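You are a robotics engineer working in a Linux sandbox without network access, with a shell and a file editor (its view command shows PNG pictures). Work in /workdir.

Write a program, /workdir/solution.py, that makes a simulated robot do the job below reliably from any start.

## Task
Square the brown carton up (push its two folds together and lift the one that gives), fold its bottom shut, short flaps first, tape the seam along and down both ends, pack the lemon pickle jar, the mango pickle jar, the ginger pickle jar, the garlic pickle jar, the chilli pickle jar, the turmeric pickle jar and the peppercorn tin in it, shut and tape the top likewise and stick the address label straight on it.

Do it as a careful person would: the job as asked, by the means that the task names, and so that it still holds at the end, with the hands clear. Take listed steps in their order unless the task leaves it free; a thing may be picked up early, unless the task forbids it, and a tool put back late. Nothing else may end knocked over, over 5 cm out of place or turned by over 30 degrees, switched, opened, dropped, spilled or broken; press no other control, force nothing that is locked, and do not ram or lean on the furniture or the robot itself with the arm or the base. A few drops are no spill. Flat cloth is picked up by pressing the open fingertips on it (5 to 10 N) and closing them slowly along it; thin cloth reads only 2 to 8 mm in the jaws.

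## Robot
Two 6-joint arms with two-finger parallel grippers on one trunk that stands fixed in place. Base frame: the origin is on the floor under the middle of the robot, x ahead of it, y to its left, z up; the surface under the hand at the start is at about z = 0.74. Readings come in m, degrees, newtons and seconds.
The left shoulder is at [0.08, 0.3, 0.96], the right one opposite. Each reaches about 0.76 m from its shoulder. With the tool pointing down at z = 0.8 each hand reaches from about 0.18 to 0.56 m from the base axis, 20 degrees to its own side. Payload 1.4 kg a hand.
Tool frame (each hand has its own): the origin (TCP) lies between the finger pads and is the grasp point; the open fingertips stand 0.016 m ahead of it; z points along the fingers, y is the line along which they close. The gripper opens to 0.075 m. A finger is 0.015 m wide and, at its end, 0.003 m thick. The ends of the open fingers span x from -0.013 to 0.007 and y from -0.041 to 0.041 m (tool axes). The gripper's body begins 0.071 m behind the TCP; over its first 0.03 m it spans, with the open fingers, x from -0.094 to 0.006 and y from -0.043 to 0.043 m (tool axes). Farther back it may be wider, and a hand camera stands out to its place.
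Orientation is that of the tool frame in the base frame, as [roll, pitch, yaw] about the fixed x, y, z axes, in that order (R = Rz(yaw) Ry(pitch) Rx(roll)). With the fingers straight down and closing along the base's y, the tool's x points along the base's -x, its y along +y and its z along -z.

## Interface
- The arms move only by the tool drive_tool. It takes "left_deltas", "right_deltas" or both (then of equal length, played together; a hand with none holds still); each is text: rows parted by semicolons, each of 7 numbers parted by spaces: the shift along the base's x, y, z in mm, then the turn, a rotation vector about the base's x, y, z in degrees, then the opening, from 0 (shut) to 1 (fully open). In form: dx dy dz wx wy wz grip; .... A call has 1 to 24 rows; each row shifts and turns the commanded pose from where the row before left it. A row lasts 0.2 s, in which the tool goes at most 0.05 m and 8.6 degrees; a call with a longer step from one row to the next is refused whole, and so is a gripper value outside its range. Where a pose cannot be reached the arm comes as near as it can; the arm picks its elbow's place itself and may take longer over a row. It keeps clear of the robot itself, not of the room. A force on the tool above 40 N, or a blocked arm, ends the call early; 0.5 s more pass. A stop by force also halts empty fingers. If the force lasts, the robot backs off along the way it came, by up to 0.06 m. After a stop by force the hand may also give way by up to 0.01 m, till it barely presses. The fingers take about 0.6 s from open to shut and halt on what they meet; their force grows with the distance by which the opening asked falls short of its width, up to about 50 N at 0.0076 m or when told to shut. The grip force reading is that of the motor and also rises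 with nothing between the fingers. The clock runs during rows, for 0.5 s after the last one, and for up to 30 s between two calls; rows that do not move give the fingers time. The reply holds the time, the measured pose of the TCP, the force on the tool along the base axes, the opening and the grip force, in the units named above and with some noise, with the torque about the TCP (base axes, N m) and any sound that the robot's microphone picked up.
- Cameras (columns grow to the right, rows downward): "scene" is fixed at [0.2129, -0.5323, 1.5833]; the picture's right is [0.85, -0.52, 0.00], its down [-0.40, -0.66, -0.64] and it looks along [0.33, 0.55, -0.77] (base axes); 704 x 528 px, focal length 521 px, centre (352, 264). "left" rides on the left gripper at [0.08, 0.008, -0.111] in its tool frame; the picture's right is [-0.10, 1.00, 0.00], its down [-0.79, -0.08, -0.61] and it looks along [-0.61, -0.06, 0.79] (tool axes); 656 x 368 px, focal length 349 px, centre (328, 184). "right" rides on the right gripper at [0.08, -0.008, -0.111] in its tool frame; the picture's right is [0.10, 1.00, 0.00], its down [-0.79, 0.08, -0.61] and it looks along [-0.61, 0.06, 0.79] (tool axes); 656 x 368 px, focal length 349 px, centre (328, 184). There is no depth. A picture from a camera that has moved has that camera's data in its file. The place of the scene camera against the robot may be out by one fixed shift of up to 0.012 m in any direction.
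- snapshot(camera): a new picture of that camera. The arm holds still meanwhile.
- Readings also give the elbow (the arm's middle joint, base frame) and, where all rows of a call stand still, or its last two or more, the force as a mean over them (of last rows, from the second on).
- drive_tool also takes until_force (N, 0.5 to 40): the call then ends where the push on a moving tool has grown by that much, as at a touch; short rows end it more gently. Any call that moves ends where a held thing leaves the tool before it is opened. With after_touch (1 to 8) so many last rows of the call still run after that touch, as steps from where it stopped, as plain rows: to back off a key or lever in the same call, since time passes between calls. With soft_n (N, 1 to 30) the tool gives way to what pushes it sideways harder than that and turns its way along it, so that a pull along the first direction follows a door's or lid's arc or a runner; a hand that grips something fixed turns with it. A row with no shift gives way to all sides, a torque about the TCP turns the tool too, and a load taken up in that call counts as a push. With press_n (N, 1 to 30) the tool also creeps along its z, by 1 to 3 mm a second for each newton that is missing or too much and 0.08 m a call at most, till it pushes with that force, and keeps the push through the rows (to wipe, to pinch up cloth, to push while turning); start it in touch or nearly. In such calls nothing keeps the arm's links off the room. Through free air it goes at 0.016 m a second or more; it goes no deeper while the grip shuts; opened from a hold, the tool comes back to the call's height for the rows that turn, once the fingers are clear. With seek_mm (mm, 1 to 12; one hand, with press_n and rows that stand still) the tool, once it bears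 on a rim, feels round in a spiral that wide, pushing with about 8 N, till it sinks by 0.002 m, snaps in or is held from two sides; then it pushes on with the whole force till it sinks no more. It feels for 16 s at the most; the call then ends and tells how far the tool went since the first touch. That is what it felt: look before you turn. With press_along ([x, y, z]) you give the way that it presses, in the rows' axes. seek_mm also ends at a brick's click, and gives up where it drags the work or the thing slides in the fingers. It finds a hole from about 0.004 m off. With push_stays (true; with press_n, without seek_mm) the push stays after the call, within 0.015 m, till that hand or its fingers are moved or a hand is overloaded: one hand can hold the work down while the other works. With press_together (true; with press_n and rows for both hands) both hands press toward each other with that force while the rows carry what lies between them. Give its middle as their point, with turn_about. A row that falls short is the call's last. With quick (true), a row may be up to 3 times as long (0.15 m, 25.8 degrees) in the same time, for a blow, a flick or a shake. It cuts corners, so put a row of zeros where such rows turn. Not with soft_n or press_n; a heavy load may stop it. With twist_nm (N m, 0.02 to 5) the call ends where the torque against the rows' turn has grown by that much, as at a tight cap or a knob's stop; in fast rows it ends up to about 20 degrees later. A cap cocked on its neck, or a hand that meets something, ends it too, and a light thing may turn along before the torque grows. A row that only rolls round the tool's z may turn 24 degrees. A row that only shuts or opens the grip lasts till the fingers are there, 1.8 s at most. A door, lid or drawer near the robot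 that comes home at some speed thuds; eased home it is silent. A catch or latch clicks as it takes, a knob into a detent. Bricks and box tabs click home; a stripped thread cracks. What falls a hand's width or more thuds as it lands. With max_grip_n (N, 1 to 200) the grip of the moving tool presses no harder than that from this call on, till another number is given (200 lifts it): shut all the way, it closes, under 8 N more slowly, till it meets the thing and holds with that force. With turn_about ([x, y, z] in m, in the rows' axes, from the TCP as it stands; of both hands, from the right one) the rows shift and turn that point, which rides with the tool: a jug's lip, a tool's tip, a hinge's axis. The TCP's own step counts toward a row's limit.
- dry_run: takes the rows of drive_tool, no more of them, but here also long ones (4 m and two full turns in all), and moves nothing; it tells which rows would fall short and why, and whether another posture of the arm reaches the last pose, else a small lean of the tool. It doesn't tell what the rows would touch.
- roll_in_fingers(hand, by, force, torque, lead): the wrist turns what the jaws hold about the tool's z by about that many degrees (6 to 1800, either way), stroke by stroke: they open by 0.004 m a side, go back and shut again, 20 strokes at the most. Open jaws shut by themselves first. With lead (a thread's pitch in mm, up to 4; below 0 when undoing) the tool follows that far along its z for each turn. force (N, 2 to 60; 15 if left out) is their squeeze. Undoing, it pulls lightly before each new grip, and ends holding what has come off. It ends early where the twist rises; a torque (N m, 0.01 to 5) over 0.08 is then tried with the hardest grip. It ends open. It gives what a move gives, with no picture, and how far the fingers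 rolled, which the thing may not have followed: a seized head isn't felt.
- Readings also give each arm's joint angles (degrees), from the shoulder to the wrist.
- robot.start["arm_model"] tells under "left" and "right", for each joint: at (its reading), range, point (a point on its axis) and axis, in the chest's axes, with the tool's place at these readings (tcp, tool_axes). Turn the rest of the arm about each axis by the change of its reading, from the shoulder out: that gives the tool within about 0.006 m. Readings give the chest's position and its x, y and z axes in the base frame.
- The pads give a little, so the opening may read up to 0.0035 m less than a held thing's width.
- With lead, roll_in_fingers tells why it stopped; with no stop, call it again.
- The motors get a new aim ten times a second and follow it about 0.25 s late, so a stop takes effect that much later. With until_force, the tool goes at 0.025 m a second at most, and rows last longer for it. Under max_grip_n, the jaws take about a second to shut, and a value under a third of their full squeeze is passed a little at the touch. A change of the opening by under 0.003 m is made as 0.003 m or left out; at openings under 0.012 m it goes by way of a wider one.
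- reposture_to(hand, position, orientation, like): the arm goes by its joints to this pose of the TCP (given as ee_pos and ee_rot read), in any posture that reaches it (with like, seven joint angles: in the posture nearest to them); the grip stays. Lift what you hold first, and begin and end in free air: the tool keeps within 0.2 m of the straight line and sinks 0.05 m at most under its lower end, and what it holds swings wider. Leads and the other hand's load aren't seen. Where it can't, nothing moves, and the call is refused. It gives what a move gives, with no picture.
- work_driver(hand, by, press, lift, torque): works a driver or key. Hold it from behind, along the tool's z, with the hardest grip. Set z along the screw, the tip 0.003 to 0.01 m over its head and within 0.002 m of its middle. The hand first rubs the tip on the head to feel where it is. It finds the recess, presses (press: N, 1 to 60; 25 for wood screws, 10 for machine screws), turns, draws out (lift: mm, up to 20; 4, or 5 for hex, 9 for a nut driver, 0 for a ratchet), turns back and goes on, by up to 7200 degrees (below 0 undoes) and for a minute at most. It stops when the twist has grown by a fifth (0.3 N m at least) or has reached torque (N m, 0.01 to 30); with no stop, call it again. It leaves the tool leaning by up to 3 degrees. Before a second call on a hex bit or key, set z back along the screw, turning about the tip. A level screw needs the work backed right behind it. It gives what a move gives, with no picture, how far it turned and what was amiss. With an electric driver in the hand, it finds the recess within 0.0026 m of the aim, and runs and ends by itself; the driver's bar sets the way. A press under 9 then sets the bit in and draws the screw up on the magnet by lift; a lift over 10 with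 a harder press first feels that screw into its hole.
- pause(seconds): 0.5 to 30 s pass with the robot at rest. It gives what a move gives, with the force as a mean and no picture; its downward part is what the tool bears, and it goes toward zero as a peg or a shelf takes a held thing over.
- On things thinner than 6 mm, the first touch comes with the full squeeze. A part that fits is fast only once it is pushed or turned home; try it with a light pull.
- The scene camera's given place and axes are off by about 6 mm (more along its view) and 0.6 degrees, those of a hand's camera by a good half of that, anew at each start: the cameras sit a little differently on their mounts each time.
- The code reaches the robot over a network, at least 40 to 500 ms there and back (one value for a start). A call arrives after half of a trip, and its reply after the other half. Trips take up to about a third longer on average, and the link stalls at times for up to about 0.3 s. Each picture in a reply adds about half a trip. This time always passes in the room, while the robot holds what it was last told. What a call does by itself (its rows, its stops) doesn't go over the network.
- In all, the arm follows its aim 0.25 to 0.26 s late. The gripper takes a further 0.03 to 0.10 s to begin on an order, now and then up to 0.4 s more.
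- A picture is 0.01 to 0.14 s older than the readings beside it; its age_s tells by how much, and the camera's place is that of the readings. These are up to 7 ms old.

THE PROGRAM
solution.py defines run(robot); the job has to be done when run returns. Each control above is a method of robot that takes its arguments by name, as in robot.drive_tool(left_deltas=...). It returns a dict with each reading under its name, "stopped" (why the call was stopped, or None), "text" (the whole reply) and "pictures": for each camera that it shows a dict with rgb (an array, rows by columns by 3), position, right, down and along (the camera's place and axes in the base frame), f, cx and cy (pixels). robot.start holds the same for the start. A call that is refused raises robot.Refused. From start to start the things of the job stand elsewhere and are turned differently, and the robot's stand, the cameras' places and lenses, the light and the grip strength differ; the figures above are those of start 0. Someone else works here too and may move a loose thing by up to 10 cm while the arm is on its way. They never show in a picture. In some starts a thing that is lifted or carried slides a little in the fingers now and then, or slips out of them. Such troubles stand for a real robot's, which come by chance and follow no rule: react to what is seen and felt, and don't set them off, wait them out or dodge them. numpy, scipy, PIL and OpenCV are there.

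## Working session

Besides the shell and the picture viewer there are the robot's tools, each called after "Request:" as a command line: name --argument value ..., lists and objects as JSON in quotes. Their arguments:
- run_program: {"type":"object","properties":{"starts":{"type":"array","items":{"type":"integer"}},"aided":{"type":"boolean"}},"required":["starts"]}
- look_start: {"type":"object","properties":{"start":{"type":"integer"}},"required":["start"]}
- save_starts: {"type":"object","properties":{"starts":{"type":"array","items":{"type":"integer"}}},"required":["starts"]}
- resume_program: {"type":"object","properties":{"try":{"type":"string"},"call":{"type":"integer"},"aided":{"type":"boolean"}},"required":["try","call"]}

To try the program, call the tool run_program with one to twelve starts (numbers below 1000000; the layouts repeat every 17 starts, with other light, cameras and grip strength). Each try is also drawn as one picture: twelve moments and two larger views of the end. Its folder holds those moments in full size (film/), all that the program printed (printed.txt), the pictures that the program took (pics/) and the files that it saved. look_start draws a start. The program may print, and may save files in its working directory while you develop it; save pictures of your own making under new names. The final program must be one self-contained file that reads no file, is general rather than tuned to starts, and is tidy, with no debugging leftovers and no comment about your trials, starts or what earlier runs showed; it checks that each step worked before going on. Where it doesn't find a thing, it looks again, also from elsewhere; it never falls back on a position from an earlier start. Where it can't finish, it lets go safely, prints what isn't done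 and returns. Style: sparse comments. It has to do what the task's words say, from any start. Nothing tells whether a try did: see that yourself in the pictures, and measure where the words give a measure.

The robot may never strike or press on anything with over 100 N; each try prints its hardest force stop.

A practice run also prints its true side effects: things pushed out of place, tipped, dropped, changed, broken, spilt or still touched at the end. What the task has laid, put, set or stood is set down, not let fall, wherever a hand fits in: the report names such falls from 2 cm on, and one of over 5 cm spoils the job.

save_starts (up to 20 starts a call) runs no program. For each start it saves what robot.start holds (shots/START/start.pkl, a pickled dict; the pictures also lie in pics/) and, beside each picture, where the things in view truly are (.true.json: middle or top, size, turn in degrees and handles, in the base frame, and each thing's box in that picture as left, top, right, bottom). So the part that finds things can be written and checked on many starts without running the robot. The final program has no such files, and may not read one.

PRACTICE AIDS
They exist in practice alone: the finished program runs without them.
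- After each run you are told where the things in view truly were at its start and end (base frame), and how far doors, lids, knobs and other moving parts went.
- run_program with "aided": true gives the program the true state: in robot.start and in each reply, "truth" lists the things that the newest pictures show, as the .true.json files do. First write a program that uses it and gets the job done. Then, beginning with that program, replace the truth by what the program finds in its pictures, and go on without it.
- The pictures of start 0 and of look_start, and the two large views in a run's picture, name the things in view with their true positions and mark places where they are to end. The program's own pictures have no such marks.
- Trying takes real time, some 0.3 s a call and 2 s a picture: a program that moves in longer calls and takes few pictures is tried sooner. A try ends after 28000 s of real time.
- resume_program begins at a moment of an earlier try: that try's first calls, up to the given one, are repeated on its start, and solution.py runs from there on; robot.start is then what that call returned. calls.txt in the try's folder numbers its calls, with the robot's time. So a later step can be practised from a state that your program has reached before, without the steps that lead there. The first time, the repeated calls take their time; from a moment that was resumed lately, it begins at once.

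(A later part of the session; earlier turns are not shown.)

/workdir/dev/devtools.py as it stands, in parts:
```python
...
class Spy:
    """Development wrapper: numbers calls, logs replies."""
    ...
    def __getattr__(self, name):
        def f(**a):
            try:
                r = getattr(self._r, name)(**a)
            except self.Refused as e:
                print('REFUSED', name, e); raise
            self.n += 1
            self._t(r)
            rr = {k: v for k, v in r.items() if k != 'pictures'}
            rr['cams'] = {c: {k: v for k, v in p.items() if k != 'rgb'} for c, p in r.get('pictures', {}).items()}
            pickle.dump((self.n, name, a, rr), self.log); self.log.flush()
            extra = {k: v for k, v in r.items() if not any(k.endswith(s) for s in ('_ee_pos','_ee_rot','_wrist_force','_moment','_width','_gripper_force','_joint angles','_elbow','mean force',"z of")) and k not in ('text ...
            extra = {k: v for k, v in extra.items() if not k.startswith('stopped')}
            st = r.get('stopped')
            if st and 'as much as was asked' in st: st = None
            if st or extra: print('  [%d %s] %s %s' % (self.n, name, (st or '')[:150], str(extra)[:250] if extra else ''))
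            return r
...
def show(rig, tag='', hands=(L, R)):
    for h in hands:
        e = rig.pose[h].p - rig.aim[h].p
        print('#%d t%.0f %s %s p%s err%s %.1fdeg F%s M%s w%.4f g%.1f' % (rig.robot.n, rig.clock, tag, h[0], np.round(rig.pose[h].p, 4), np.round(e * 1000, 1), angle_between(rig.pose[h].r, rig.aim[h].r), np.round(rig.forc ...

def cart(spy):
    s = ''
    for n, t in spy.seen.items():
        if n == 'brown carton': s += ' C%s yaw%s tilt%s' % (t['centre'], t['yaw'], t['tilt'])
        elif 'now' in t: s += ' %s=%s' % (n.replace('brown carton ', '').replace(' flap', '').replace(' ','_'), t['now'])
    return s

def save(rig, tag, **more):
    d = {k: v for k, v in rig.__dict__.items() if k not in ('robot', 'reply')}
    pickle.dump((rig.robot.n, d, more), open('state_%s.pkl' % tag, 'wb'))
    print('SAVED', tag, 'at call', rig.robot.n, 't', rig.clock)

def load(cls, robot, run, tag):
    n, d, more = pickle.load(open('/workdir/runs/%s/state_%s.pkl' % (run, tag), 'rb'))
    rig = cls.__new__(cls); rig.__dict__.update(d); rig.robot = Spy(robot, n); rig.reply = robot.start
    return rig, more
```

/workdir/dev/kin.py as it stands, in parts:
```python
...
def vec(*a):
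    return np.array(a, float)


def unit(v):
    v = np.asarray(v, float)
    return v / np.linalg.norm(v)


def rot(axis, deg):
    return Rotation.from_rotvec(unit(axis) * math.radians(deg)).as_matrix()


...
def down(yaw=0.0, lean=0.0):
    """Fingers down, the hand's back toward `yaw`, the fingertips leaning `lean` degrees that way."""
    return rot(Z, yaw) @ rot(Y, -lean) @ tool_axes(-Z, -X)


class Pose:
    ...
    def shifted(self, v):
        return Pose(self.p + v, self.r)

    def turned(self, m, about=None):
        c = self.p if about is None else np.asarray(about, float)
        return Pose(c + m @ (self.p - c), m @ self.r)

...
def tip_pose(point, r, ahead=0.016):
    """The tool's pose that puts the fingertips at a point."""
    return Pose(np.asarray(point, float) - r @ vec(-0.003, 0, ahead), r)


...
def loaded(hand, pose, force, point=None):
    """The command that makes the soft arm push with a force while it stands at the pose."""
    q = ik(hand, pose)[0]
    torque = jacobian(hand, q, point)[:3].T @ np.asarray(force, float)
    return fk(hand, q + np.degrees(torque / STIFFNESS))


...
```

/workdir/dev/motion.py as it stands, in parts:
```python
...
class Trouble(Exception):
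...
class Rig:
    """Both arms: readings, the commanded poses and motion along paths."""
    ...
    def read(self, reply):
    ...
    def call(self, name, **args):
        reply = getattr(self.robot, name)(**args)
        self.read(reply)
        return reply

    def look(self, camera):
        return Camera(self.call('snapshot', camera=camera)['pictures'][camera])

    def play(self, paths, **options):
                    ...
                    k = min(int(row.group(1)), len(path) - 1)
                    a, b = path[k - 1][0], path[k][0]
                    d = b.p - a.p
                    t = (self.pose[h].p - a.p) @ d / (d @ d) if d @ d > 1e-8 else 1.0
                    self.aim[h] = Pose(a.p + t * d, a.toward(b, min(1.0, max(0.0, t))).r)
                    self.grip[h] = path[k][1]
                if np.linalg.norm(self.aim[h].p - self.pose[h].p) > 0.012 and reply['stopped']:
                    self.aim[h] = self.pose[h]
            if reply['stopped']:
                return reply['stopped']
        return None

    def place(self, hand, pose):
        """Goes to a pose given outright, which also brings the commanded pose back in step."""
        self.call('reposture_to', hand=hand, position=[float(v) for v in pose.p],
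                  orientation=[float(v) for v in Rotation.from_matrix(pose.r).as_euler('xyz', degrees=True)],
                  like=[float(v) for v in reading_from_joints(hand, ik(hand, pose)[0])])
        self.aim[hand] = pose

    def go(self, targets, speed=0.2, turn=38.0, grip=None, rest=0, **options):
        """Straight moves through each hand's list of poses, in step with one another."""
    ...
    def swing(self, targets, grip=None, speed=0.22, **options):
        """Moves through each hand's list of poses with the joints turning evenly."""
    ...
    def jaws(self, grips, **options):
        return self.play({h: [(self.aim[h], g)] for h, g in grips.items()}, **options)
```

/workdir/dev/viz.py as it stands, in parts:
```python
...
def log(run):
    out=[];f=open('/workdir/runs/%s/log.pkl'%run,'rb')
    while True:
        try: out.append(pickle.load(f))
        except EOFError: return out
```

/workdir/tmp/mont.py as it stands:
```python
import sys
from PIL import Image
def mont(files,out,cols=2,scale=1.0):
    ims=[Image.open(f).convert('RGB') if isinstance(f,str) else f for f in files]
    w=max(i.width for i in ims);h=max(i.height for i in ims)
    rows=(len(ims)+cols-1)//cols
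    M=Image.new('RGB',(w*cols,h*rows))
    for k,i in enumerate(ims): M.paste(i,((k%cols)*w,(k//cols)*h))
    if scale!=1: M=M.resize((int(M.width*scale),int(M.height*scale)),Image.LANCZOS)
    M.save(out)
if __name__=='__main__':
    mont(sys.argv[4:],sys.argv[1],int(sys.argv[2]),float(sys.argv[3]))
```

```bash
cd /workdir; python - <<'E'
import sys; sys.path.insert(0,'dev')
from viz import *
T={}
for n,name,a,r in log('013_start6')[:9]:
    for t in r.get('truth',[]): T.setdefault(t['name'],t)
for k,t in T.items():
    if 'carton' in k: print({a:b for a,b in t.items() if a not in('box',)})
E
ls runs/013_start6/pics/*.png | tr '\n' ' '
```

```text
{'name': 'brown carton', 'centre': [0.435, 0.03, 0.742], 'size': [0.22, 0.096, 0.004], 'yaw': -90.0, 'tilt': 0, 'foot_top_z': [0.74, 0.743]}
{'name': 'brown carton inside', 'top': [0.393, 0.03, 0.823], 'size': [0.208, 0.148], 'yaw': -90.0}
{'name': 'brown carton back bottom flap', 'centre': [0.346, -0.13, 0.751], 'handles': [[0.314, -0.166, 0.751]], 'moves': 'turns', 'axis': [0.0, -1.0, 0.0], 'pivot': [0.387, -0.13, 0.751], 'now': 0.0, 'shut_open': [90.0, 0.0]}
{'name': 'brown carton front bottom flap', 'centre': [0.346, 0.03, 0.742], 'handles': [[0.314, 0.066, 0.742]], 'moves': 'turns', 'axis': [0.0, 1.0, 0.0], 'pivot': [0.387, 0.03, 0.742], 'now': 0.0, 'shut_open': [90.0, 0.0]}
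{'name': 'brown carton left bottom flap', 'centre': [0.35, 0.06, 0.748], 'handles': [[0.318, 0.034, 0.749]], 'moves': 'turns', 'axis': [0.0, -1.0, 0.03], 'pivot': [0.391, 0.06, 0.748], 'now': 0.0, 'shut_open': [90.0, 0.0]}
{'name': 'brown carton right bottom flap', 'centre': [0.35, -0.16, 0.745], 'handles': [[0.318, -0.134, 0.744]], 'moves': 'turns', 'axis': [0.0, 1.0, -0.03], 'pivot': [0.391, -0.16, 0.745], 'now': -0.0, 'shut_open': [90.0, 0.0]}
{'name': 'brown carton back wall', 'centre': [0.435, -0.13, 0.751], 'moves': 'turns', 'axis': [-1.0, 0.0, 0.0], 'pivot': [0.435, -0.24, 0.749], 'now': 178.0, 'shut_open': [90.0, 0.0]}
{'name': 'brown carton left wall', 'centre': [0.435, 0.06, 0.748], 'moves': 'turns', 'axis': [-1.0, 0.0, 0.0], 'pivot': [0.435, -0.02, 0.749], 'now': 2.0, 'shut_open': [90.0, 0.0]}
{'name': 'brown carton right wall', 'centre': [0.435, -0.16, 0.745], 'moves': 'turns', 'axis': [-1.0, 0.0, 0.0], 'pivot': [0.435, -0.08, 0.743], 'now': 2.0, 'shut_open': [90.0, 0.0]}
runs/013_start6/pics/000_left.png runs/013_start6/pics/000_right.png runs/013_start6/pics/000_scene.png runs/013_start6/pics/007_left.png runs/013_start6/pics/009_left.png runs/013_start6/pics/010_right.png runs/013_start6/pics/013_left.png runs/013_start6/pics/014_right.png runs/013_start6/pics/016_left.png runs/013_start6/pics/018_left.png runs/013_start6/pics/021_left.png runs/013_start6/pics/022_right.png runs/013_start6/pics/023_scene.png runs/013_start6/pics/025_left.png 
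```

```bash
cd /workdir; cat > tmp/m.sh <<'E'
#!/bin/bash
# usage: m.sh run cols scale idx...  (idx = indices into sorted pics excluding 000_)
run=$(ls -d /workdir/runs/$1*); cols=$2; sc=$3; shift 3
python - "$run" "$cols" "$sc" "$@" <<'P'
import sys,glob
sys.path.insert(0,'/workdir/tmp')
from mont import mont
run=sys.argv[1]
fs=sorted(f for f in glob.glob(run+'/pics/*.png') if '/000_' not in f)
sel=[fs[int(i)] for i in sys.argv[4:]] or fs
print(len(fs),[f.split('/')[-1] for f in sel])
mont(sel,'/workdir/tmp/m.png',int(sys.argv[2]),float(sys.argv[3]))
P
E
chmod +x tmp/m.sh; tmp/m.sh 013 2 0.9 1 2 -4 -3
```

```text
11 ['009_left.png', '010_right.png', '021_left.png', '022_right.png']
```

View /workdir/tmp/m.png

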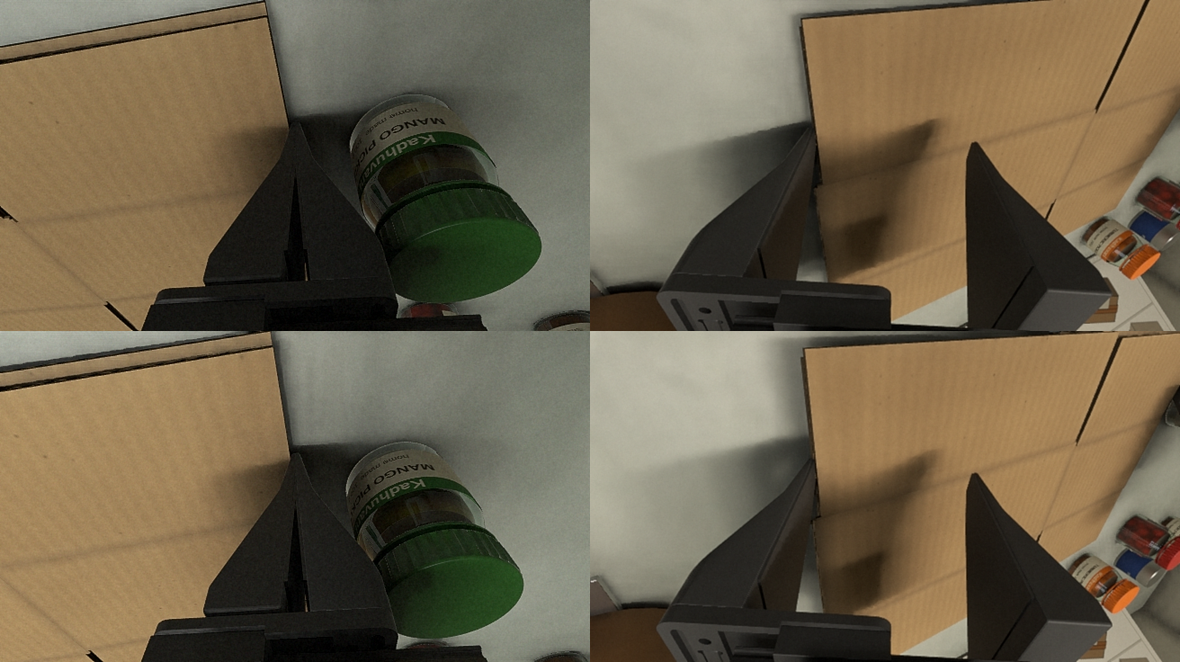

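```bash
cd /workdir; cat > solution.py <<'E'
import sys; sys.path.insert(0,'/workdir/dev')
from motion import *
from devtools import *
def run(robot):
    g=Rig(Spy(robot,22))
    g.grip={L:0,R:1}
    import pickle
    _,_,m=pickle.load(open('/workdir/runs/013_start6/state_touch.pkl','rb')); p=m['p']
    g.aim={L:loaded(L,p[L],(0,-8,-2)),R:loaded(R,p[R].shifted((0,0,0.03)),(0,8,0))}
    tipl=p[L]@vec(-0.003,0,0.016)
    def at(th,F,lean):
        t=math.radians(th)
        d=unit(vec(0,0.22+0.16*math.cos(t),-0.16*math.sin(t)))
        pl=p[L].turned(rot(X,-lean),tipl).shifted((0,0,0.0))
        pr=p[R].shifted((0,0.16*(1-math.cos(t)),0.16*math.sin(t)))
        return loaded(L,pl,(0,-F,-3)),loaded(R,pr,F*d)
    def arc(a,b,F,la,lb):
        n=max(2,int(abs(b-a)/4))
        w=[at(a+(b-a)*(i+1)/n,F,la+(lb-la)*(i+1)/n) for i in range(n)]
        g.go({L:[x[0] for x in w],R:[x[1] for x in w]},rest=2); show(g,'th%d'%b); g.look('scene'); print(cart(g.robot)[:170])
    arc(11,30,4,0,0); g.look(R)
    arc(30,50,2,0,15); g.look(R); g.look(L)
    save(g,'50',p=p)
    g.go({R:g.aim[R].shifted((0,-0.04,0))},rest=2); g.look('scene'); print('released',cart(g.robot)[:170])
    g.call('pause',seconds=5); g.look('scene'); print('released',cart(g.robot)[:170])
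E
```

```text
(no output)
```

Request:
resume_program --try "013_start6" --call 22 --aided true

```text
start 6: the program ran to its end; ended at 40 s after 11 calls; force stops 0; side effects: pc mango is still touched; picture: runs/014_start6/film.png
truly, at the start (base frame, m): brown carton middle [0.435, 0.03, 0.742], turned -90.0 degrees; lemon pickle jar middle [0.26, 0.24, 0.775], turned -124.0 degrees; brown carton inside top [0.393, 0.03, 0.823], turned -90.0 degrees; mango pickle jar middle [0.376, 0.186, 0.775], turned -51.0 degrees; ginger pickle jar middle [0.609, 0.344, 0.775], turned -44.0 degrees; garlic pickle jar middle [0.402, 0.403, 0.775], turned 85.0 degrees; chilli pickle jar middle [0.565, 0.22, 0.775], turned 149.0 degrees; turmeric pickle jar middle [0.604, 0.131, 0.775], turned -24.0 degrees; peppercorn tin middle [0.643, 0.263, 0.766], turned 78.0 degrees; address label middle [0.65, -0.31, 0.815], turned -90.0 degrees; brown carton back bottom flap middle [0.346, -0.13, 0.751], turned to 0.0 degrees (shut 90.0, open 0.0); brown carton front bottom flap middle [0.346, 0.03, 0.742], turned to 0.0 degrees (shut 90.0, open 0.0); brown carton left bottom flap middle [0.35, 0.06, 0.748], turned to 0.0 degrees (shut 90.0, open 0.0); brown carton right bottom flap middle [0.35, -0.16, 0.745], turned to -0.0 degrees (shut 90.0, open 0.0); brown carton back wall middle [0.435, -0.13, 0.751], turned to 178.0 degrees (shut 90.0, open 0.0); brown carton left wall middle [0.435, 0.06, 0.748], turned to 2.0 degrees (shut 90.0, open 0.0)
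truly, at the end (base frame, m): brown carton inside top [0.391, 0.037, 0.823], turned -91.0 degrees; mango pickle jar middle [0.379, 0.21, 0.775], turned -52.0 degrees; ginger pickle jar middle [0.609, 0.344, 0.775], turned -44.0 degrees; garlic pickle jar middle [0.402, 0.403, 0.775], turned 85.0 degrees; chilli pickle jar middle [0.565, 0.22, 0.775], turned 149.0 degrees; turmeric pickle jar middle [0.604, 0.131, 0.775], turned -24.0 degrees; peppercorn tin middle [0.643, 0.263, 0.766], turned 78.0 degrees; address label middle [0.65, -0.31, 0.815], turned -90.0 degrees; brown carton left bottom flap middle [0.349, 0.068, 0.748], turned to 0.4 degrees (shut 90.0, open 0.0); brown carton left wall middle [0.434, 0.066, 0.748], turned to 2.0 degrees (shut 90.0, open 0.0); brown carton front bottom flap middle [0.344, 0.038, 0.742], turned to -0.0 degrees (shut 90.0, open 0.0); brown carton right bottom flap middle [0.343, -0.152, 0.745], turned to 0.6 degrees (shut 90.0, open 0.0); brown carton back bottom flap middle [0.34, -0.122, 0.752], turned to -0.4 degrees (shut 90.0, open 0.0); brown carton right wall middle [0.428, -0.154, 0.745], turned to 2.0 degrees (shut 90.0, open 0.0); brown carton back wall middle [0.429, -0.124, 0.751], turned to 178.0 degrees (shut 90.0, open 0.0); brown carton left top flap middle [0.518, 0.064, 0.749], turned to -0.2 degrees (shut 90.0, open 0.0)
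truly, parts that move: brown carton back bottom flap turns from 90 (shut) to 0 (open) degrees: 0 at the start, -0.8 to 0 on the way, -0.4 at the end; brown carton front bottom flap turns from 90 (shut) to 0 (open) degrees: 0 at the start, -0.4 to 0 on the way, -0 at the end; brown carton left bottom flap turns from 90 (shut) to 0 (open) degrees: 0 at the start, -1 to 0.9 on the way, 0.4 at the end; brown carton right bottom flap turns from 90 (shut) to 0 (open) degrees: -0 at the start, -0 to 1.4 on the way, 0.6 at the end; brown carton back wall turns from 90 (shut) to 0 (open) degrees: 178 at the start, 167.1 to 178 on the way, 178 at the end; brown carton left wall turns from 90 (shut) to 0 (open) degrees: 2 at the start, 2 to 12.9 on the way, 2 at the end; brown carton right wall turns from 90 (shut) to 0 (open) degrees: 2 at the start, 2 to 12.9 on the way, 2 at the end; brown carton right top flap turns from 90 (shut) to 0 (open) degrees: 0.1 at the start, 0.1 to 0.1 on the way, 0.1 at the end
#23 t27 th30 l p[0.3569 0.1436 0.7601] err[-4.8 16.4  1.5] 4.0deg F[-0.2  3.4  1.2] M[0.09 0.11 0.07] w0.0000 g45.2
#23 t27 th30 r p[ 0.3541 -0.1922  0.8453] err[ -4.5 -17.4 -10.9] 3.8deg F[-0.2 -5.2 -2.2] M[-0.06 -0.04  0.1 ] w0.0750 g0.2
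 right_bottom=1.3 left_bottom=0.6 back_bottom=-0.8 left_wall=6.4 front_bottom=-0.0 back_wall=173.6 right_top=0.1 left_top=-0.4
#26 t30 th50 l p[0.3589 0.1511 0.758 ] err[-1.3  8.1  1.5] 2.9deg F[2.8 1.2 3.6] M[0.17 0.11 0.07] w0.0000 g44.2
#26 t30 th50 r p[ 0.3533 -0.1733  0.8834] err[ -6.1 -27.2 -13. ] 6.6deg F[ 0.  -7.8 -0.4] M[-0.18 -0.02  0.09] w0.0750 g0.1
 right_bottom=1.3 left_bottom=0.9 back_bottom=-0.8 right_wall=6.2 left_wall=6.2 front_bottom=-0.4 back_wall=173.8 right_top=0.1
SAVED 50 at call 29 t 30.2
released  left_bottom=0.4 left_wall=2.0 front_bottom=-0.0 right_bottom=0.6 back_bottom=-0.4 right_wall=2.0 back_wall=178.0 left_top=-0.2
released  left_bottom=0.4 left_wall=2.0 front_bottom=-0.0 right_bottom=0.6 back_bottom=-0.4 right_wall=2.0 back_wall=178.0 left_top=-0.2
```

```bash
cd /workdir; cat > dev/layouts.py <<'E'
import json,glob,math,numpy as np
def layout(s):
    T={}
    for f in sorted(glob.glob('/workdir/shots/%d/pics/*.true.json'%s)+glob.glob('/workdir/shots/%d/*.true.json'%s)):
        j=json.load(open(f)); j=j if isinstance(j,list) else j.get('things',j)
        for t in j: T.setdefault(t['name'],t)
    return T
E
python - <<'E'
import sys; sys.path.insert(0,'/workdir/dev')
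from layouts import *
from PIL import Image,ImageDraw
S=400
im=Image.new('RGB',(4*420,5*260),'white'); d=ImageDraw.Draw(im)
for s in range(17):
    T=layout(s); ox,oy=(s%4)*420,(s//4)*260
    P=lambda x,y:(ox+(0.52-y)*S,oy+(0.84-x)*S)
    d.rectangle([P(0.84,0.52),P(0.22,-0.52)],outline='gray'); d.text((ox+4,oy+2),str(s),fill='black')
    for x in (0.3,0.4,0.5,0.6,0.7): d.line([P(x,0.52),P(x,-0.52)],fill=(230,230,230))
    for y in np.arange(-0.4,0.5,0.1): d.line([P(0.84,y),P(0.22,y)],fill=(230,230,230) if abs(y)>0.01 else (180,180,180))
    def rect(c,yaw,u0,u1,v0,v1,col):
        u=np.array([math.cos(math.radians(yaw)),math.sin(math.radians(yaw))]); v=np.array([-u[1],u[0]])
        d.polygon([P(*(np.array(c[:2])+a*u+b*v)) for a,b in((u0,v0),(u1,v0),(u1,v1),(u0,v1))],outline=col)
    bw=T.get('brown carton back wall') or T.get('brown carton back bottom flap'); c=T.get('brown carton')
    if c: cc,yaw=c['centre'],c['yaw']
    else:
        k=[n for n in T if 'front bottom' in n or 'back bottom' in n or 'back wall' in n][0]; t=T[k]
        if 'wall' in k: a=t['axis']; yaw=math.degrees(math.atan2(-a[1],-a[0]))-90; u=np.array([math.cos(math.radians(yaw)),math.sin(math.radians(yaw))]); cc=np.array(t['centre'][:2])-0.16*u
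        else:
            a=np.array(t['axis'][:2])*(-1 if 'front' in k else 1); yaw=math.degrees(math.atan2(a[1],a[0])); v=np.array([-a[1],a[0]]); cc=np.array(t['pivot'][:2])+0.048*v-(0.16*a if 'back' in k else 0)
    rect(cc,yaw,-0.11,0.27,-0.128,0.128,'brown'); rect(cc,yaw,-0.11,0.27,-0.048,0.048,'brown')
    col={'lemon':'gold','mango':'green','ginger':'saddlebrown','garlic':'gray','chilli':'red','turmeric':'orange','peppercorn':'blue'}
    n=0
    for k,t in T.items():
        if k.split()[0] in col:
            x,y=t['centre'][:2]; n+=1; d.ellipse([P(x+0.025,y+0.025),P(x-0.025,y-0.025)],fill=col[k.split()[0]])
    if 'address label' in T: t=T['address label']; rect(t['centre'],t['yaw'],-0.038,0.038,-0.057,0.057,'black')
    if 'red tape gun' in T: t=T['red tape gun']; rect(t['centre'],t['yaw'],-0.153,0.153,-0.062,0.062,'red')
    print(s,np.round(cc[:2],3),round(yaw),n,T.get('red tape gun',{}).get('centre'),T.get('red tape gun',{}).get('yaw'),T.get('address label',{}).get('centre'),T.get('address label',{}).get('yaw'))
im.save('/workdir/tmp/m.png')
E
```

```text
0 [0.401 0.014] -78 7 None None [0.766, -0.304, 0.815] -66.0
1 [ 0.396 -0.011] -100 7 None None [0.649, -0.354, 0.815] -66.0
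2 [ 0.435 -0.07 ] -90 7 None None [0.65, -0.41, 0.815] -90.0
3 [0.365 0.053] -57 7 None None [0.667, -0.34, 0.815] -90.0
4 [ 0.45  -0.048] -97 7 None None [0.739, -0.323, 0.815] -100.0
5 [0.403 0.038] -69 7 None None [0.678, -0.339, 0.815] -119.0
6 [0.435 0.03 ] -90 7 None None [0.65, -0.31, 0.815] -90.0
7 [0.354 0.014] -97 7 None None [0.686, -0.374, 0.815] -72.0
8 [ 0.375 -0.027] -61 7 None None [0.654, -0.331, 0.815] -82.0
9 [0.435 0.03 ] -90 7 None None [0.65, -0.31, 0.815] -90.0
10 [ 0.448 -0.029] -95 7 None None [0.72, -0.395, 0.815] -77.0
11 [0.475 0.005] -100 9 [0.434, -0.42, 0.769] 0.0 [0.646, -0.319, 0.815] -100.0
12 [ 0.449 -0.054] -83 7 None None [0.778, -0.341, 0.815] -95.0
13 [0.43  0.059] -88 7 None None [0.7, -0.26, 0.815] -90.0
14 [0.385 0.06 ] -59 7 None None [0.679, -0.308, 0.815] -76.0
15 [0.438 0.056] -72 7 None None [0.671, -0.297, 0.815] -123.0
16 [0.485 0.03 ] -90 7 None None [0.7, -0.31, 0.815] -90.0
```

View /workdir/tmp/m.png

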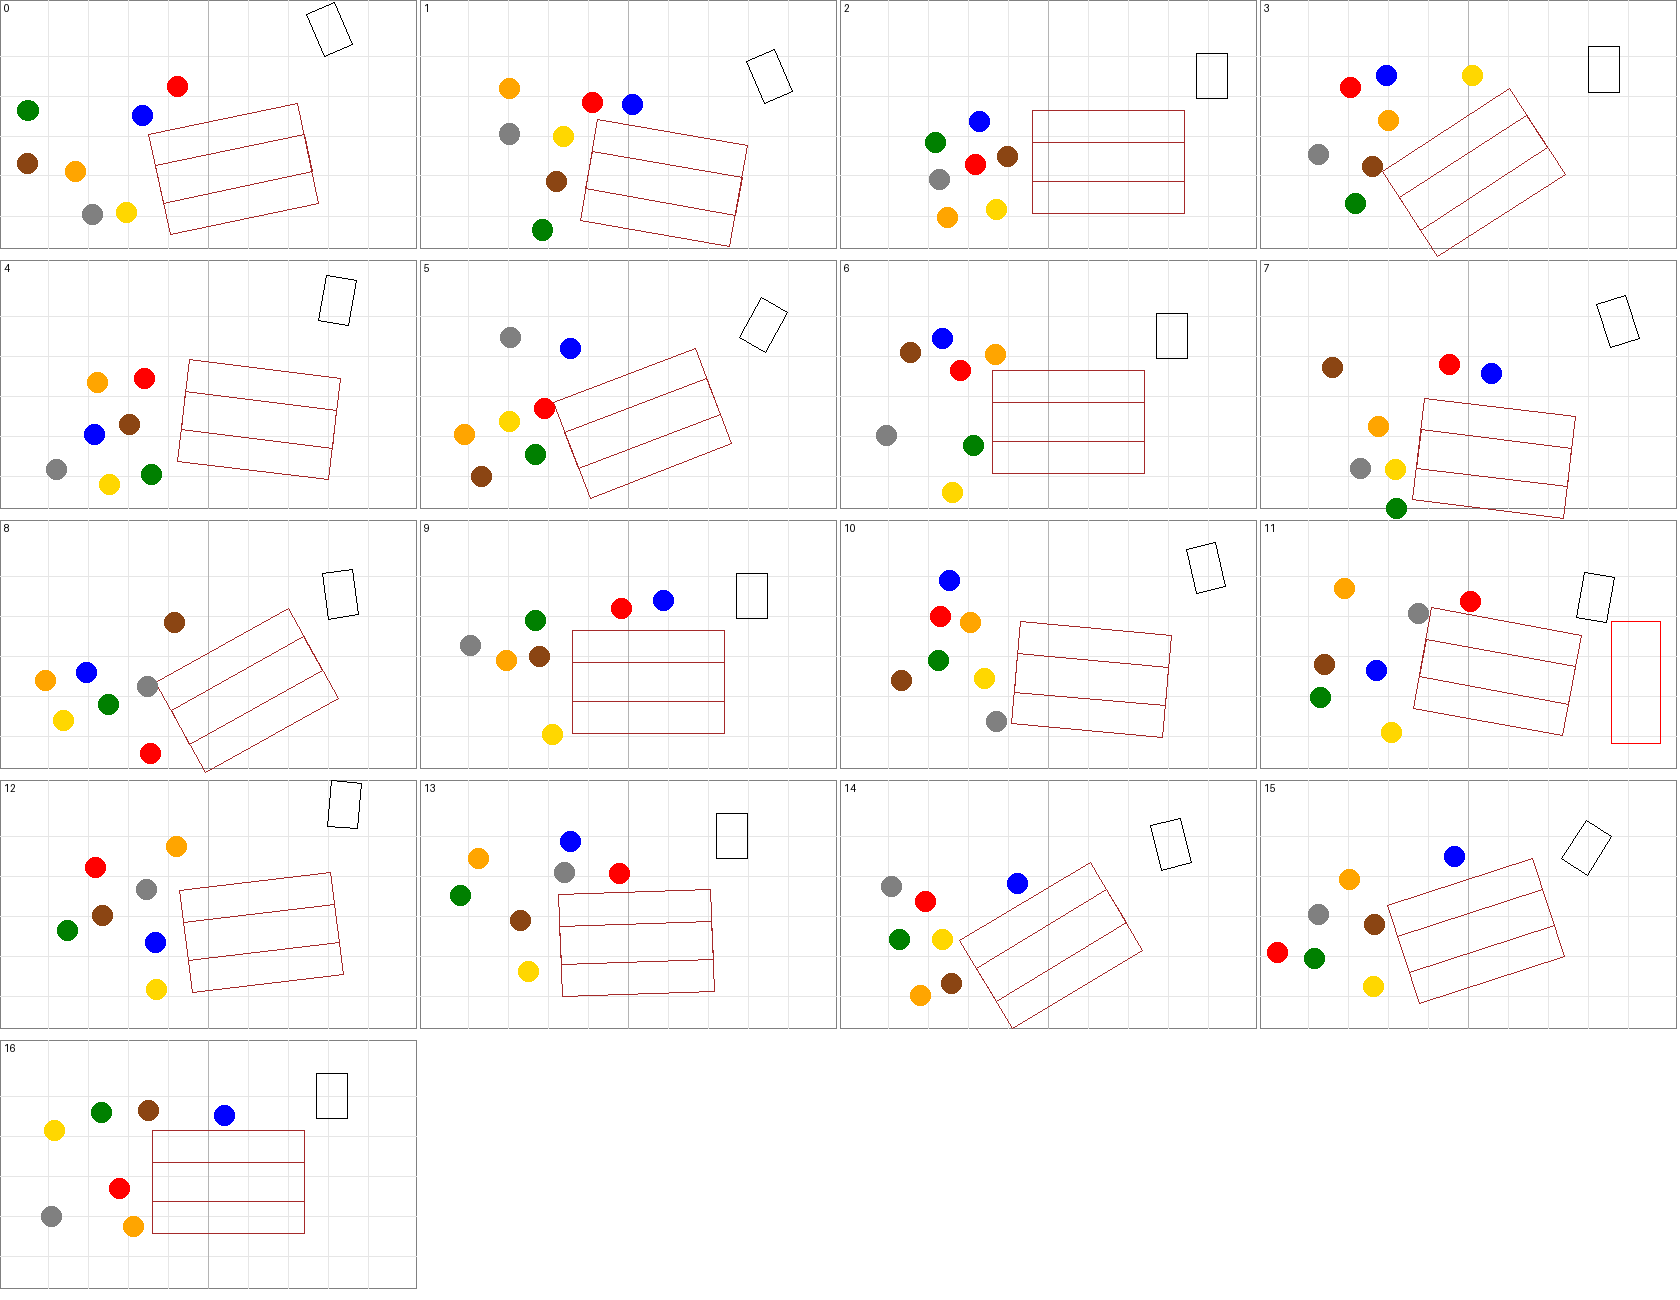

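```bash
cd /workdir; python - <<'E'
import re
s=open('dev/motion.py').read()
s=s.replace("""            if reply['stopped']:
                return reply['stopped']
        return None
""","""            if reply['stopped']:
                return reply['stopped']
            for h in paths:
                if any(key.startswith(h + ' hand out of reach') for key in reply):
                    raise Trouble('the %s hand fell short' % h)
        return None
""")
open('dev/motion.py','w').write(s)
E
cat > solution.py <<'E'
import sys; sys.path.insert(0,'/workdir/dev')
from motion import *
from devtools import *
def run(robot):
    g=Rig(Spy(robot))
    g.place(L,g.pose[L]); g.place(R,g.pose[R])
    for (a,b) in (((0.376,0.186),(0.30,0.50)),):
        p=Pose((*a,0.795),down(0)); q=Pose((*b,0.797),down(20))
        g.swing({L:p.shifted((0,0,0.1))},grip={L:1}); g.go({L:p},speed=0.12,rest=1); show(g,'jar',[L]); g.jaws({L:0},max_grip_n=20); show(g,'held',[L])
        g.go({L:[p.shifted((0,0,0.12)),q.shifted((0,0,0.12))]},rest=2); show(g,'carry',[L]); g.go({L:q},speed=0.1,rest=1); g.jaws({L:1},max_grip_n=200); g.go({L:q.shifted((0,0,0.12))})
    rr=rot(X,25)@down(); tipr=vec(-0.003,-0.0375,0.016)
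    atr=lambda p: Pose(vec(*p)-rr@tipr,rr)
    x=0.43
    rl=rot(X,-35)@down()
    g.swing({L:tip_pose((x,0.155,0.86),rl),R:atr((x,-0.26,0.86))},grip={L:0,R:1})
    g.go({L:tip_pose((x,0.155,0.735),rl),R:atr((x,-0.26,0.735))},speed=0.1,rest=2); show(g,'touch')
    p={L:g.pose[L],R:g.pose[R]}
    p[L].p[1]=tip_pose((x,0.142,0.74),rl).p[1]; p[R].p[1]=atr((x,-0.236,0.74)).p[1]
    tipl=p[L]@vec(-0.003,0,0.016)
    def at(th,F,lean):
        t=math.radians(th)
        d=unit(vec(0,0.22+0.16*math.cos(t),-0.16*math.sin(t)))
        pl=p[L].turned(rot(X,35-lean),tipl)
        pr=p[R].shifted((0,0.16*(1-math.cos(t)),0.16*math.sin(t)))
        return loaded(L,pl,(0,-F*d[1],-3)),loaded(R,pr,F*d)
    def arc(a,b,F,la,lb):
        n=max(2,int(abs(b-a)/4))
        w=[at(a+(b-a)*(i+1)/n,F,la+(lb-la)*(i+1)/n) for i in range(n)]
        g.go({L:[x[0] for x in w],R:[x[1] for x in w]},rest=3,speed=0.08); show(g,'th%d F%d'%(b,F)); g.look(L); print(cart(g.robot)[:120])
    arc(0,0,3,35,35); arc(0,0,12,35,35)
    save(g,'touch',p=p)
    arc(0,10,12,35,35); g.look(R); arc(10,10,18,35,35); g.look(R)
    arc(10,30,12,35,35); g.look('scene')
    save(g,'30',p=p)
E
```

```text
(no output)
```

Request:
run_program --starts '[6]' --aided true

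```text
start 6: the program ran to its end; ended at 35 s after 24 calls; force stops 0; side effects: pc mango on the floor; pc carton is still touched; pc carton right is still touched; pc carton back is still touched; pc mango was dropped, not set down; picture: runs/015_start6/film.png
truly, at the start (base frame, m): brown carton middle [0.435, 0.03, 0.742], turned -90.0 degrees; lemon pickle jar middle [0.26, 0.24, 0.775], turned -124.0 degrees; brown carton inside top [0.393, 0.03, 0.823], turned -90.0 degrees; mango pickle jar middle [0.376, 0.186, 0.775], turned -51.0 degrees; ginger pickle jar middle [0.609, 0.344, 0.775], turned -44.0 degrees; garlic pickle jar middle [0.402, 0.403, 0.775], turned 85.0 degrees; chilli pickle jar middle [0.565, 0.22, 0.775], turned 149.0 degrees; turmeric pickle jar middle [0.604, 0.131, 0.775], turned -24.0 degrees; peppercorn tin middle [0.643, 0.263, 0.766], turned 78.0 degrees; address label middle [0.65, -0.31, 0.815], turned -90.0 degrees; brown carton back bottom flap middle [0.346, -0.13, 0.751], turned to 0.0 degrees (shut 90.0, open 0.0); brown carton front bottom flap middle [0.346, 0.03, 0.742], turned to 0.0 degrees (shut 90.0, open 0.0); brown carton left bottom flap middle [0.35, 0.06, 0.748], turned to 0.0 degrees (shut 90.0, open 0.0); brown carton right bottom flap middle [0.35, -0.16, 0.745], turned to -0.0 degrees (shut 90.0, open 0.0); brown carton back wall middle [0.435, -0.13, 0.751], turned to 178.0 degrees (shut 90.0, open 0.0); brown carton left wall middle [0.435, 0.06, 0.748], turned to 2.0 degrees (shut 90.0, open 0.0)
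truly, at the end (base frame, m): brown carton middle [0.435, 0.035, 0.742], turned -93.0 degrees; brown carton inside top [0.393, 0.038, 0.823], turned -93.0 degrees; mango pickle jar middle [0.23, 0.473, 0.025], turned -90.0 degrees; ginger pickle jar middle [0.609, 0.344, 0.775], turned -44.0 degrees; garlic pickle jar middle [0.402, 0.403, 0.775], turned 85.0 degrees; chilli pickle jar middle [0.565, 0.22, 0.775], turned 149.0 degrees; turmeric pickle jar middle [0.604, 0.131, 0.775], turned -24.0 degrees; peppercorn tin middle [0.643, 0.263, 0.766], turned 78.0 degrees; address label middle [0.65, -0.31, 0.815], turned -90.0 degrees; brown carton right wall middle [0.425, -0.146, 0.78], turned to 28.1 degrees (shut 90.0, open 0.0); brown carton left wall middle [0.437, 0.076, 0.783], turned to 28.1 degrees (shut 90.0, open 0.0); brown carton back wall middle [0.427, -0.106, 0.821], turned to 151.9 degrees (shut 90.0, open 0.0); brown carton left bottom flap middle [0.352, 0.08, 0.783], turned to 0.0 degrees (shut 90.0, open 0.0); brown carton right top flap middle [0.51, -0.151, 0.78], turned to -0.0 degrees (shut 90.0, open 0.0); brown carton right bottom flap middle [0.34, -0.141, 0.78], turned to -0.0 degrees (shut 90.0, open 0.0); brown carton left top flap middle [0.522, 0.071, 0.783], turned to 0.0 degrees (shut 90.0, open 0.0)
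truly, parts that move: brown carton back bottom flap turns from 90 (shut) to 0 (open) degrees: 0 at the start, 0 to 0 on the way, 0 at the end; brown carton front bottom flap turns from 90 (shut) to 0 (open) degrees: 0 at the start, 0 to 0 on the way, 0 at the end; brown carton left bottom flap turns from 90 (shut) to 0 (open) degrees: 0 at the start, 0 to 0 on the way, 0 at the end; brown carton right bottom flap turns from 90 (shut) to 0 (open) degrees: -0 at the start, -0 to -0 on the way, -0 at the end; brown carton back wall turns from 90 (shut) to 0 (open) degrees: 178 at the start, 151.9 to 178 on the way, 151.9 at the end; brown carton left wall turns from 90 (shut) to 0 (open) degrees: 2 at the start, 2 to 28.1 on the way, 28.1 at the end; brown carton left top flap turns from 90 (shut) to 0 (open) degrees: 0 at the start, 0 to 0 on the way, 0 at the end; brown carton front top flap turns from 90 (shut) to 0 (open) degrees: 0 at the start, 0 to 0 on the way, 0 at the end
d', 'stops so far': 1}
  [10 drive_tool]  {'the left forearm leant on something, up to 25 N': '', 'stops so far': 1}
  [11 drive_tool]  {'stops so far': 1}
#11 t21 touch l p[0.4322 0.1684 0.7591] err[ 5.2  4.2 11. ] 1.2deg F[-0.7  1.7  5.1] M[ 0.08  0.03 -0.03] w0.0000 g44.9
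#11 t21 touch r p[ 0.4314 -0.2314  0.7743] err[4.4 1.4 9. ] 0.9deg F[-0.6  0.8  3.8] M[-0.39 -0.13  0.01] w0.0747 g0.1
  [12 drive_tool]  {'stops so far': 1}
#12 t23 th0 F3 l p[0.4336 0.1547 0.7592] err[6.6 9.7 4.7] 1.5deg F[0.6 2.9 2.9] M[ 0.    0.01 -0.02] w0.0000 g44.3
#12 t23 th0 F3 r p[ 0.4309 -0.2045  0.7761] err[ 0.7 -8.  -2. ] 1.4deg F[ 1.2 -2.2 -0.1] M[0.02 0.   0.02] w0.0750 g0.1
 C[0.437, 0.035, 0.742] yaw-91.0 tilt0 right_wall=2.0 back_wall=178.0 left_wall=2.0 right_bottom=-0.0 right_top=-0.0 lef
  [14 drive_tool]  {'stops so far': 1}
#14 t25 th0 F12 l p[0.4322 0.1525 0.7601] err[11.1 39.2 -9.8] 7.6deg F[ 2.4 11.   1.9] M[ 0.06  0.07 -0.07] w0.0000 g44.7
#14 t25 th0 F12 r p[ 0.4313 -0.2012  0.7765] err[  6.3 -40.1 -15.1] 8.8deg F[  0.5 -10.1   0.1] M[-0.19 -0.04  0.11] w0.0750 g0.4
 C[0.438, 0.036, 0.742] yaw-92.0 tilt0 right_wall=2.0 back_wall=178.0 left_wall=2.0 right_top=-0.0 right_bottom=-0.0 lef
SAVED touch at call 15 t 25.4
  [16 drive_tool]  {'stops so far': 1}
#16 t28 th10 F12 l p[0.4322 0.1525 0.7601] err[11.1 39.1 -9.8] 7.6deg F[ 2.4 11.5  2.4] M[ 0.03  0.05 -0.1 ] w0.0000 g44.4
#16 t28 th10 F12 r p[ 0.4241 -0.2006  0.7945] err[  0.  -40.8 -22.4] 8.4deg F[ 0.2 -9.8 -2. ] M[-0.2  -0.05  0.12] w0.0750 g0.4
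 C[0.436, 0.035, 0.746] yaw-93.0 tilt2 right_wall=2.8 left_wall=2.8 back_wall=177.2 right_top=-0.0 right_bottom=-0.0 lef
  [19 drive_tool]  {'stops so far': 1}
#19 t30 th10 F18 l p[0.4314 0.1512 0.7603] err[ 15.6  57.7 -20.9] 12.0deg F[-1.8 15.6  2.1] M[ 0.11 -0.04 -0.04] w0.0000 g44.7
#19 t30 th10 F18 r p[ 0.4234 -0.1974  0.797 ] err[  4.5 -59.5 -29. ] 13.1deg F[ -1.6 -15.3  -0.7] M[-0.29 -0.07  0.04] w0.0750 g0.7
 C[0.435, 0.035, 0.742] yaw-93.0 tilt0 right_wall=9.2 back_wall=170.8 left_wall=9.2 right_top=-0.0 right_bottom=-0.0 lef
  [22 drive_tool]  {'stops so far': 1}
#22 t34 th30 F12 l p[0.4322 0.1525 0.7599] err[10.9 38.2 -9.5] 7.4deg F[-0.2 10.3  2.5] M[ 0.08 -0.02 -0.04] w0.0000 g44.2
#22 t34 th30 F12 r p[ 0.4229 -0.1821  0.8463] err[  0.4 -38.  -17.5] 8.1deg F[-0.1 -8.7  0.2] M[-0.37 -0.09  0.02] w0.0750 g0.3
 C[0.435, 0.035, 0.742] yaw-93.0 tilt0 right_wall=28.0 left_wall=28.0 back_wall=152.0 left_bottom=0.0 right_top=-0.0 rig
SAVED 30 at call 24 t 33.8
```

```bash
cd /workdir; head -12 runs/015_start6/printed.txt | cut -c1-330; python - <<'E'
import sys; sys.path.insert(0,'dev')
from viz import *
for n,name,a,r in log('015_start6')[:11]:
    print(n,name,r['left_ee_pos'],r['left_elbow'],r['left_joint angles'],[k for k in r if 'leant' in k or 'sound' in k])
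E
```

```text
#4 t5 jar l p[0.3786 0.187  0.8009] err[2.6 1.  5.9] 0.6deg F[-0.5  0.8  0.6] M[ 0.04  0.04 -0.03] w0.0750 g0.1
#5 t8 held l p[0.3772 0.1856 0.7999] err[ 1.2 -0.4  4.9] 0.4deg F[0.1 0.4 1.8] M[-0.03 -0.02  0.  ] w0.0465 g16.3
  [6 drive_tool]  {'the left forearm leant on something, up to 22 N': ''}
#6 t12 carry l p[0.2982 0.4695 0.9221] err[ -1.8 -30.5   5.1] 5.2deg F[ -4.  -12.9  -2.5] M[-0.12  0.23  0.03] w0.0459 g17.7
  [7 drive_tool] stopped in row 3 (left hand): the arm was blocked; the commanded pose is now the measured one {'the left forearm leant on something, up to 33 N': '', 'stops so far': 1}
  [8 drive_tool]  {'heard': 'thud', 'stops so far': 1}
  [9 drive_tool]  {'the left forearm leant on something, up to 26 N': '', 'heard': 'thud', 'stops so far': 1}
  [10 drive_tool]  {'the left forearm leant on something, up to 25 N': '', 'stops so far': 1}
  [11 drive_tool]  {'stops so far': 1}
#11 t21 touch l p[0.4322 0.1684 0.7591] err[ 5.2  4.2 11. ] 1.2deg F[-0.7  1.7  5.1] M[ 0.08  0.03 -0.03] w0.0000 g44.9
#11 t21 touch r p[ 0.4314 -0.2314  0.7743] err[4.4 1.4 9. ] 0.9deg F[-0.6  0.8  3.8] M[-0.39 -0.13  0.01] w0.0747 g0.1
  [12 drive_tool]  {'stops so far': 1}
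1 reposture_to [0.2875, 0.2732, 0.9778] [0.0799, 0.2979, 1.224] [6.1, 0.0, 0.0, 105.1, 74.8, 90.8, 6.1] []
2 reposture_to [0.2875, 0.2732, 0.9778] [0.0799, 0.2979, 1.224] [6.1, 0.0, 0.0, 105.1, 74.8, 90.8, 6.1] []
3 drive_tool [0.3719, 0.1901, 0.8971] [0.1839, 0.2611, 1.2001] [17.3, 24.6, 0.0, 93.6, 62.2, 90.3, 17.2] []
4 drive_tool [0.3786, 0.187, 0.8009] [0.219, 0.2499, 1.1801] [17.4, 33.7, 0.0, 103.2, 42.5, 90.2, 17.4] []
5 drive_tool [0.3772, 0.1856, 0.7999] [0.219, 0.2499, 1.1801] [17.6, 33.7, 0.0, 103.4, 42.4, 90.1, 17.5] []
6 drive_tool [0.2982, 0.4695, 0.9221] [0.1431, 0.353, 1.2121] [-32.9, 17.3, 0.0, 98.3, 67.1, 90.0, -17.4] ['the left forearm leant on something, up to 22 N']
7 drive_tool [0.3047, 0.471, 0.9139] [0.1409, 0.352, 1.213] [-32.5, 16.8, 0.0, 100.4, 63.1, 89.8, -17.4] ['the left forearm leant on something, up to 33 N']
8 drive_tool [0.3055, 0.471, 0.914] [0.1409, 0.352, 1.213] [-32.5, 16.8, 0.0, 100.4, 63.0, 89.7, -17.4] []
9 drive_tool [0.296, 0.4677, 0.923] [0.1439, 0.3552, 1.2108] [-32.9, 17.8, 0.0, 97.8, 68.3, 89.8, -17.4] ['the left forearm leant on something, up to 26 N']
10 drive_tool [0.4278, 0.1698, 0.8726] [0.2321, 0.285, 1.1751] [5.1, 35.3, 0.0, 89.6, 51.3, 56.1, 6.6] ['the left forearm leant on something, up to 25 N']
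11 drive_tool [0.4322, 0.1684, 0.7591] [0.277, 0.2801, 1.1349] [5.1, 48.5, 0.0, 96.0, 30.8, 55.8, 6.8] []
```

View /workdir/runs/015_start6/film.png

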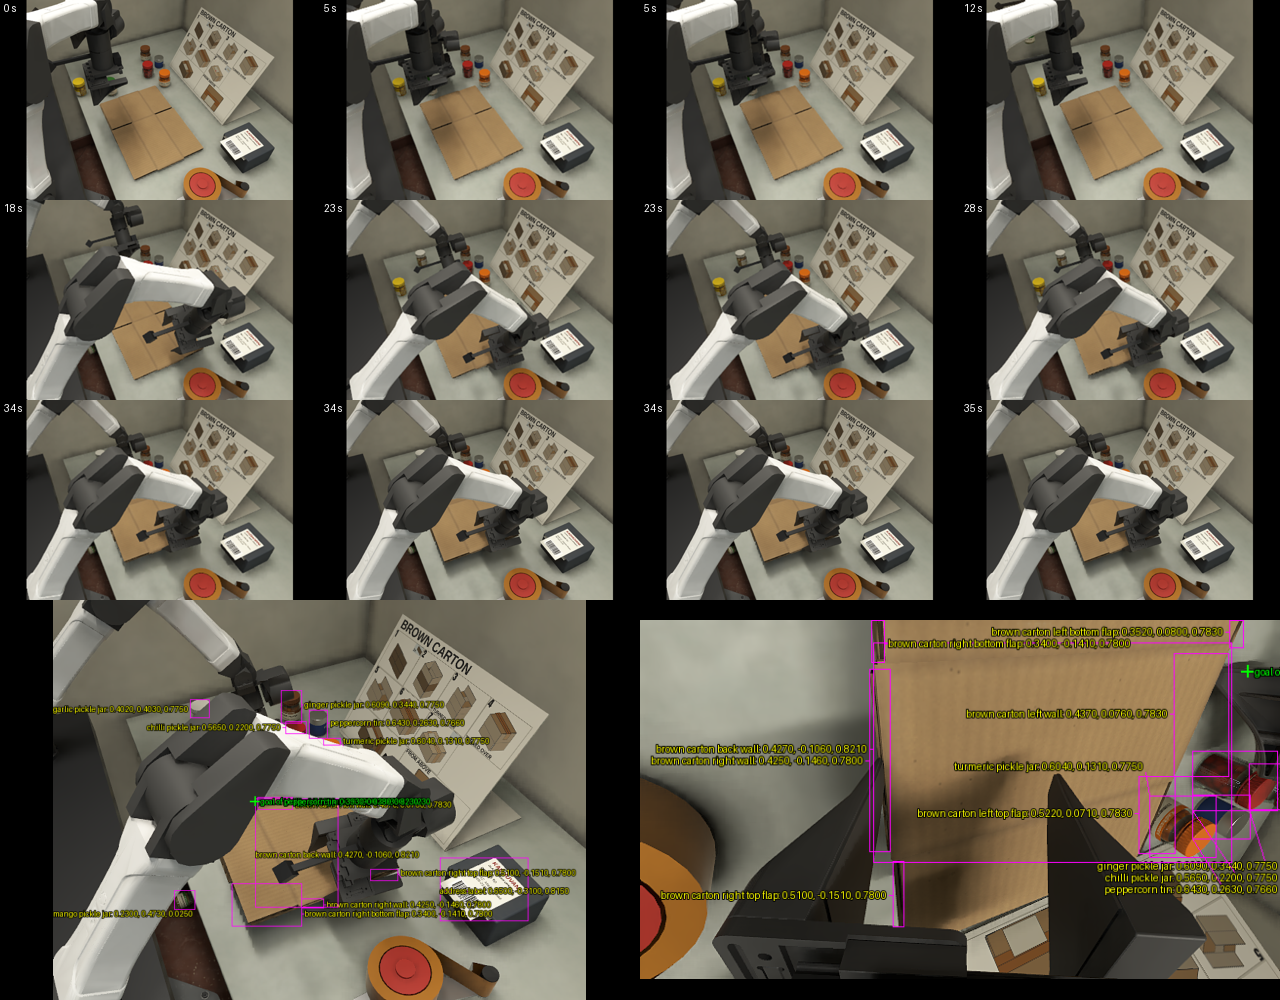

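```bash
cd /workdir; sed -i "s/if not k.startswith('stopped')}/if not k.startswith('stop')}/" dev/devtools.py; cat > solution.py <<'E'
import sys; sys.path.insert(0,'/workdir/dev')
from motion import *
from devtools import *
def run(robot):
    g,m=load(Rig,robot,'015_start6','30'); p=m['p']
    tipl=p[L]@vec(-0.003,0,0.016)
    def at(th,F,lean):
        t=math.radians(th)
        d=unit(vec(0,0.22+0.16*math.cos(t),-0.16*math.sin(t)))
        pl=p[L].turned(rot(X,35-lean),tipl)
        pr=p[R].shifted((0,0.16*(1-math.cos(t)),0.16*math.sin(t)))
        return loaded(L,pl,(0,-F*d[1],-3)),loaded(R,pr,F*d)
    def arc(a,b,F,la,lb):
        n=max(2,int(abs(b-a)/4))
        w=[at(a+(b-a)*(i+1)/n,F,la+(lb-la)*(i+1)/n) for i in range(n)]
        g.go({L:[x[0] for x in w],R:[x[1] for x in w]},rest=3,speed=0.08); show(g,'th%d F%d'%(b,F)); g.look(L); print(cart(g.robot)[:120])
    arc(30,45,8,35,35); g.look(R)
    arc(45,60,5,35,40); g.look(R)
    arc(60,80,4,40,45); g.look(R); g.look('scene')
    save(g,'80',p=p)
    arc(80,105,4,45,50); g.look(R); g.look('scene')
    save(g,'105',p=p)
    arc(105,80,0,50,50); arc(80,55,0,50,50); g.look('scene')
    g.call('pause',seconds=5); g.look(L); print('released',cart(g.robot)[:170])
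E
```

```text
(no output)
```

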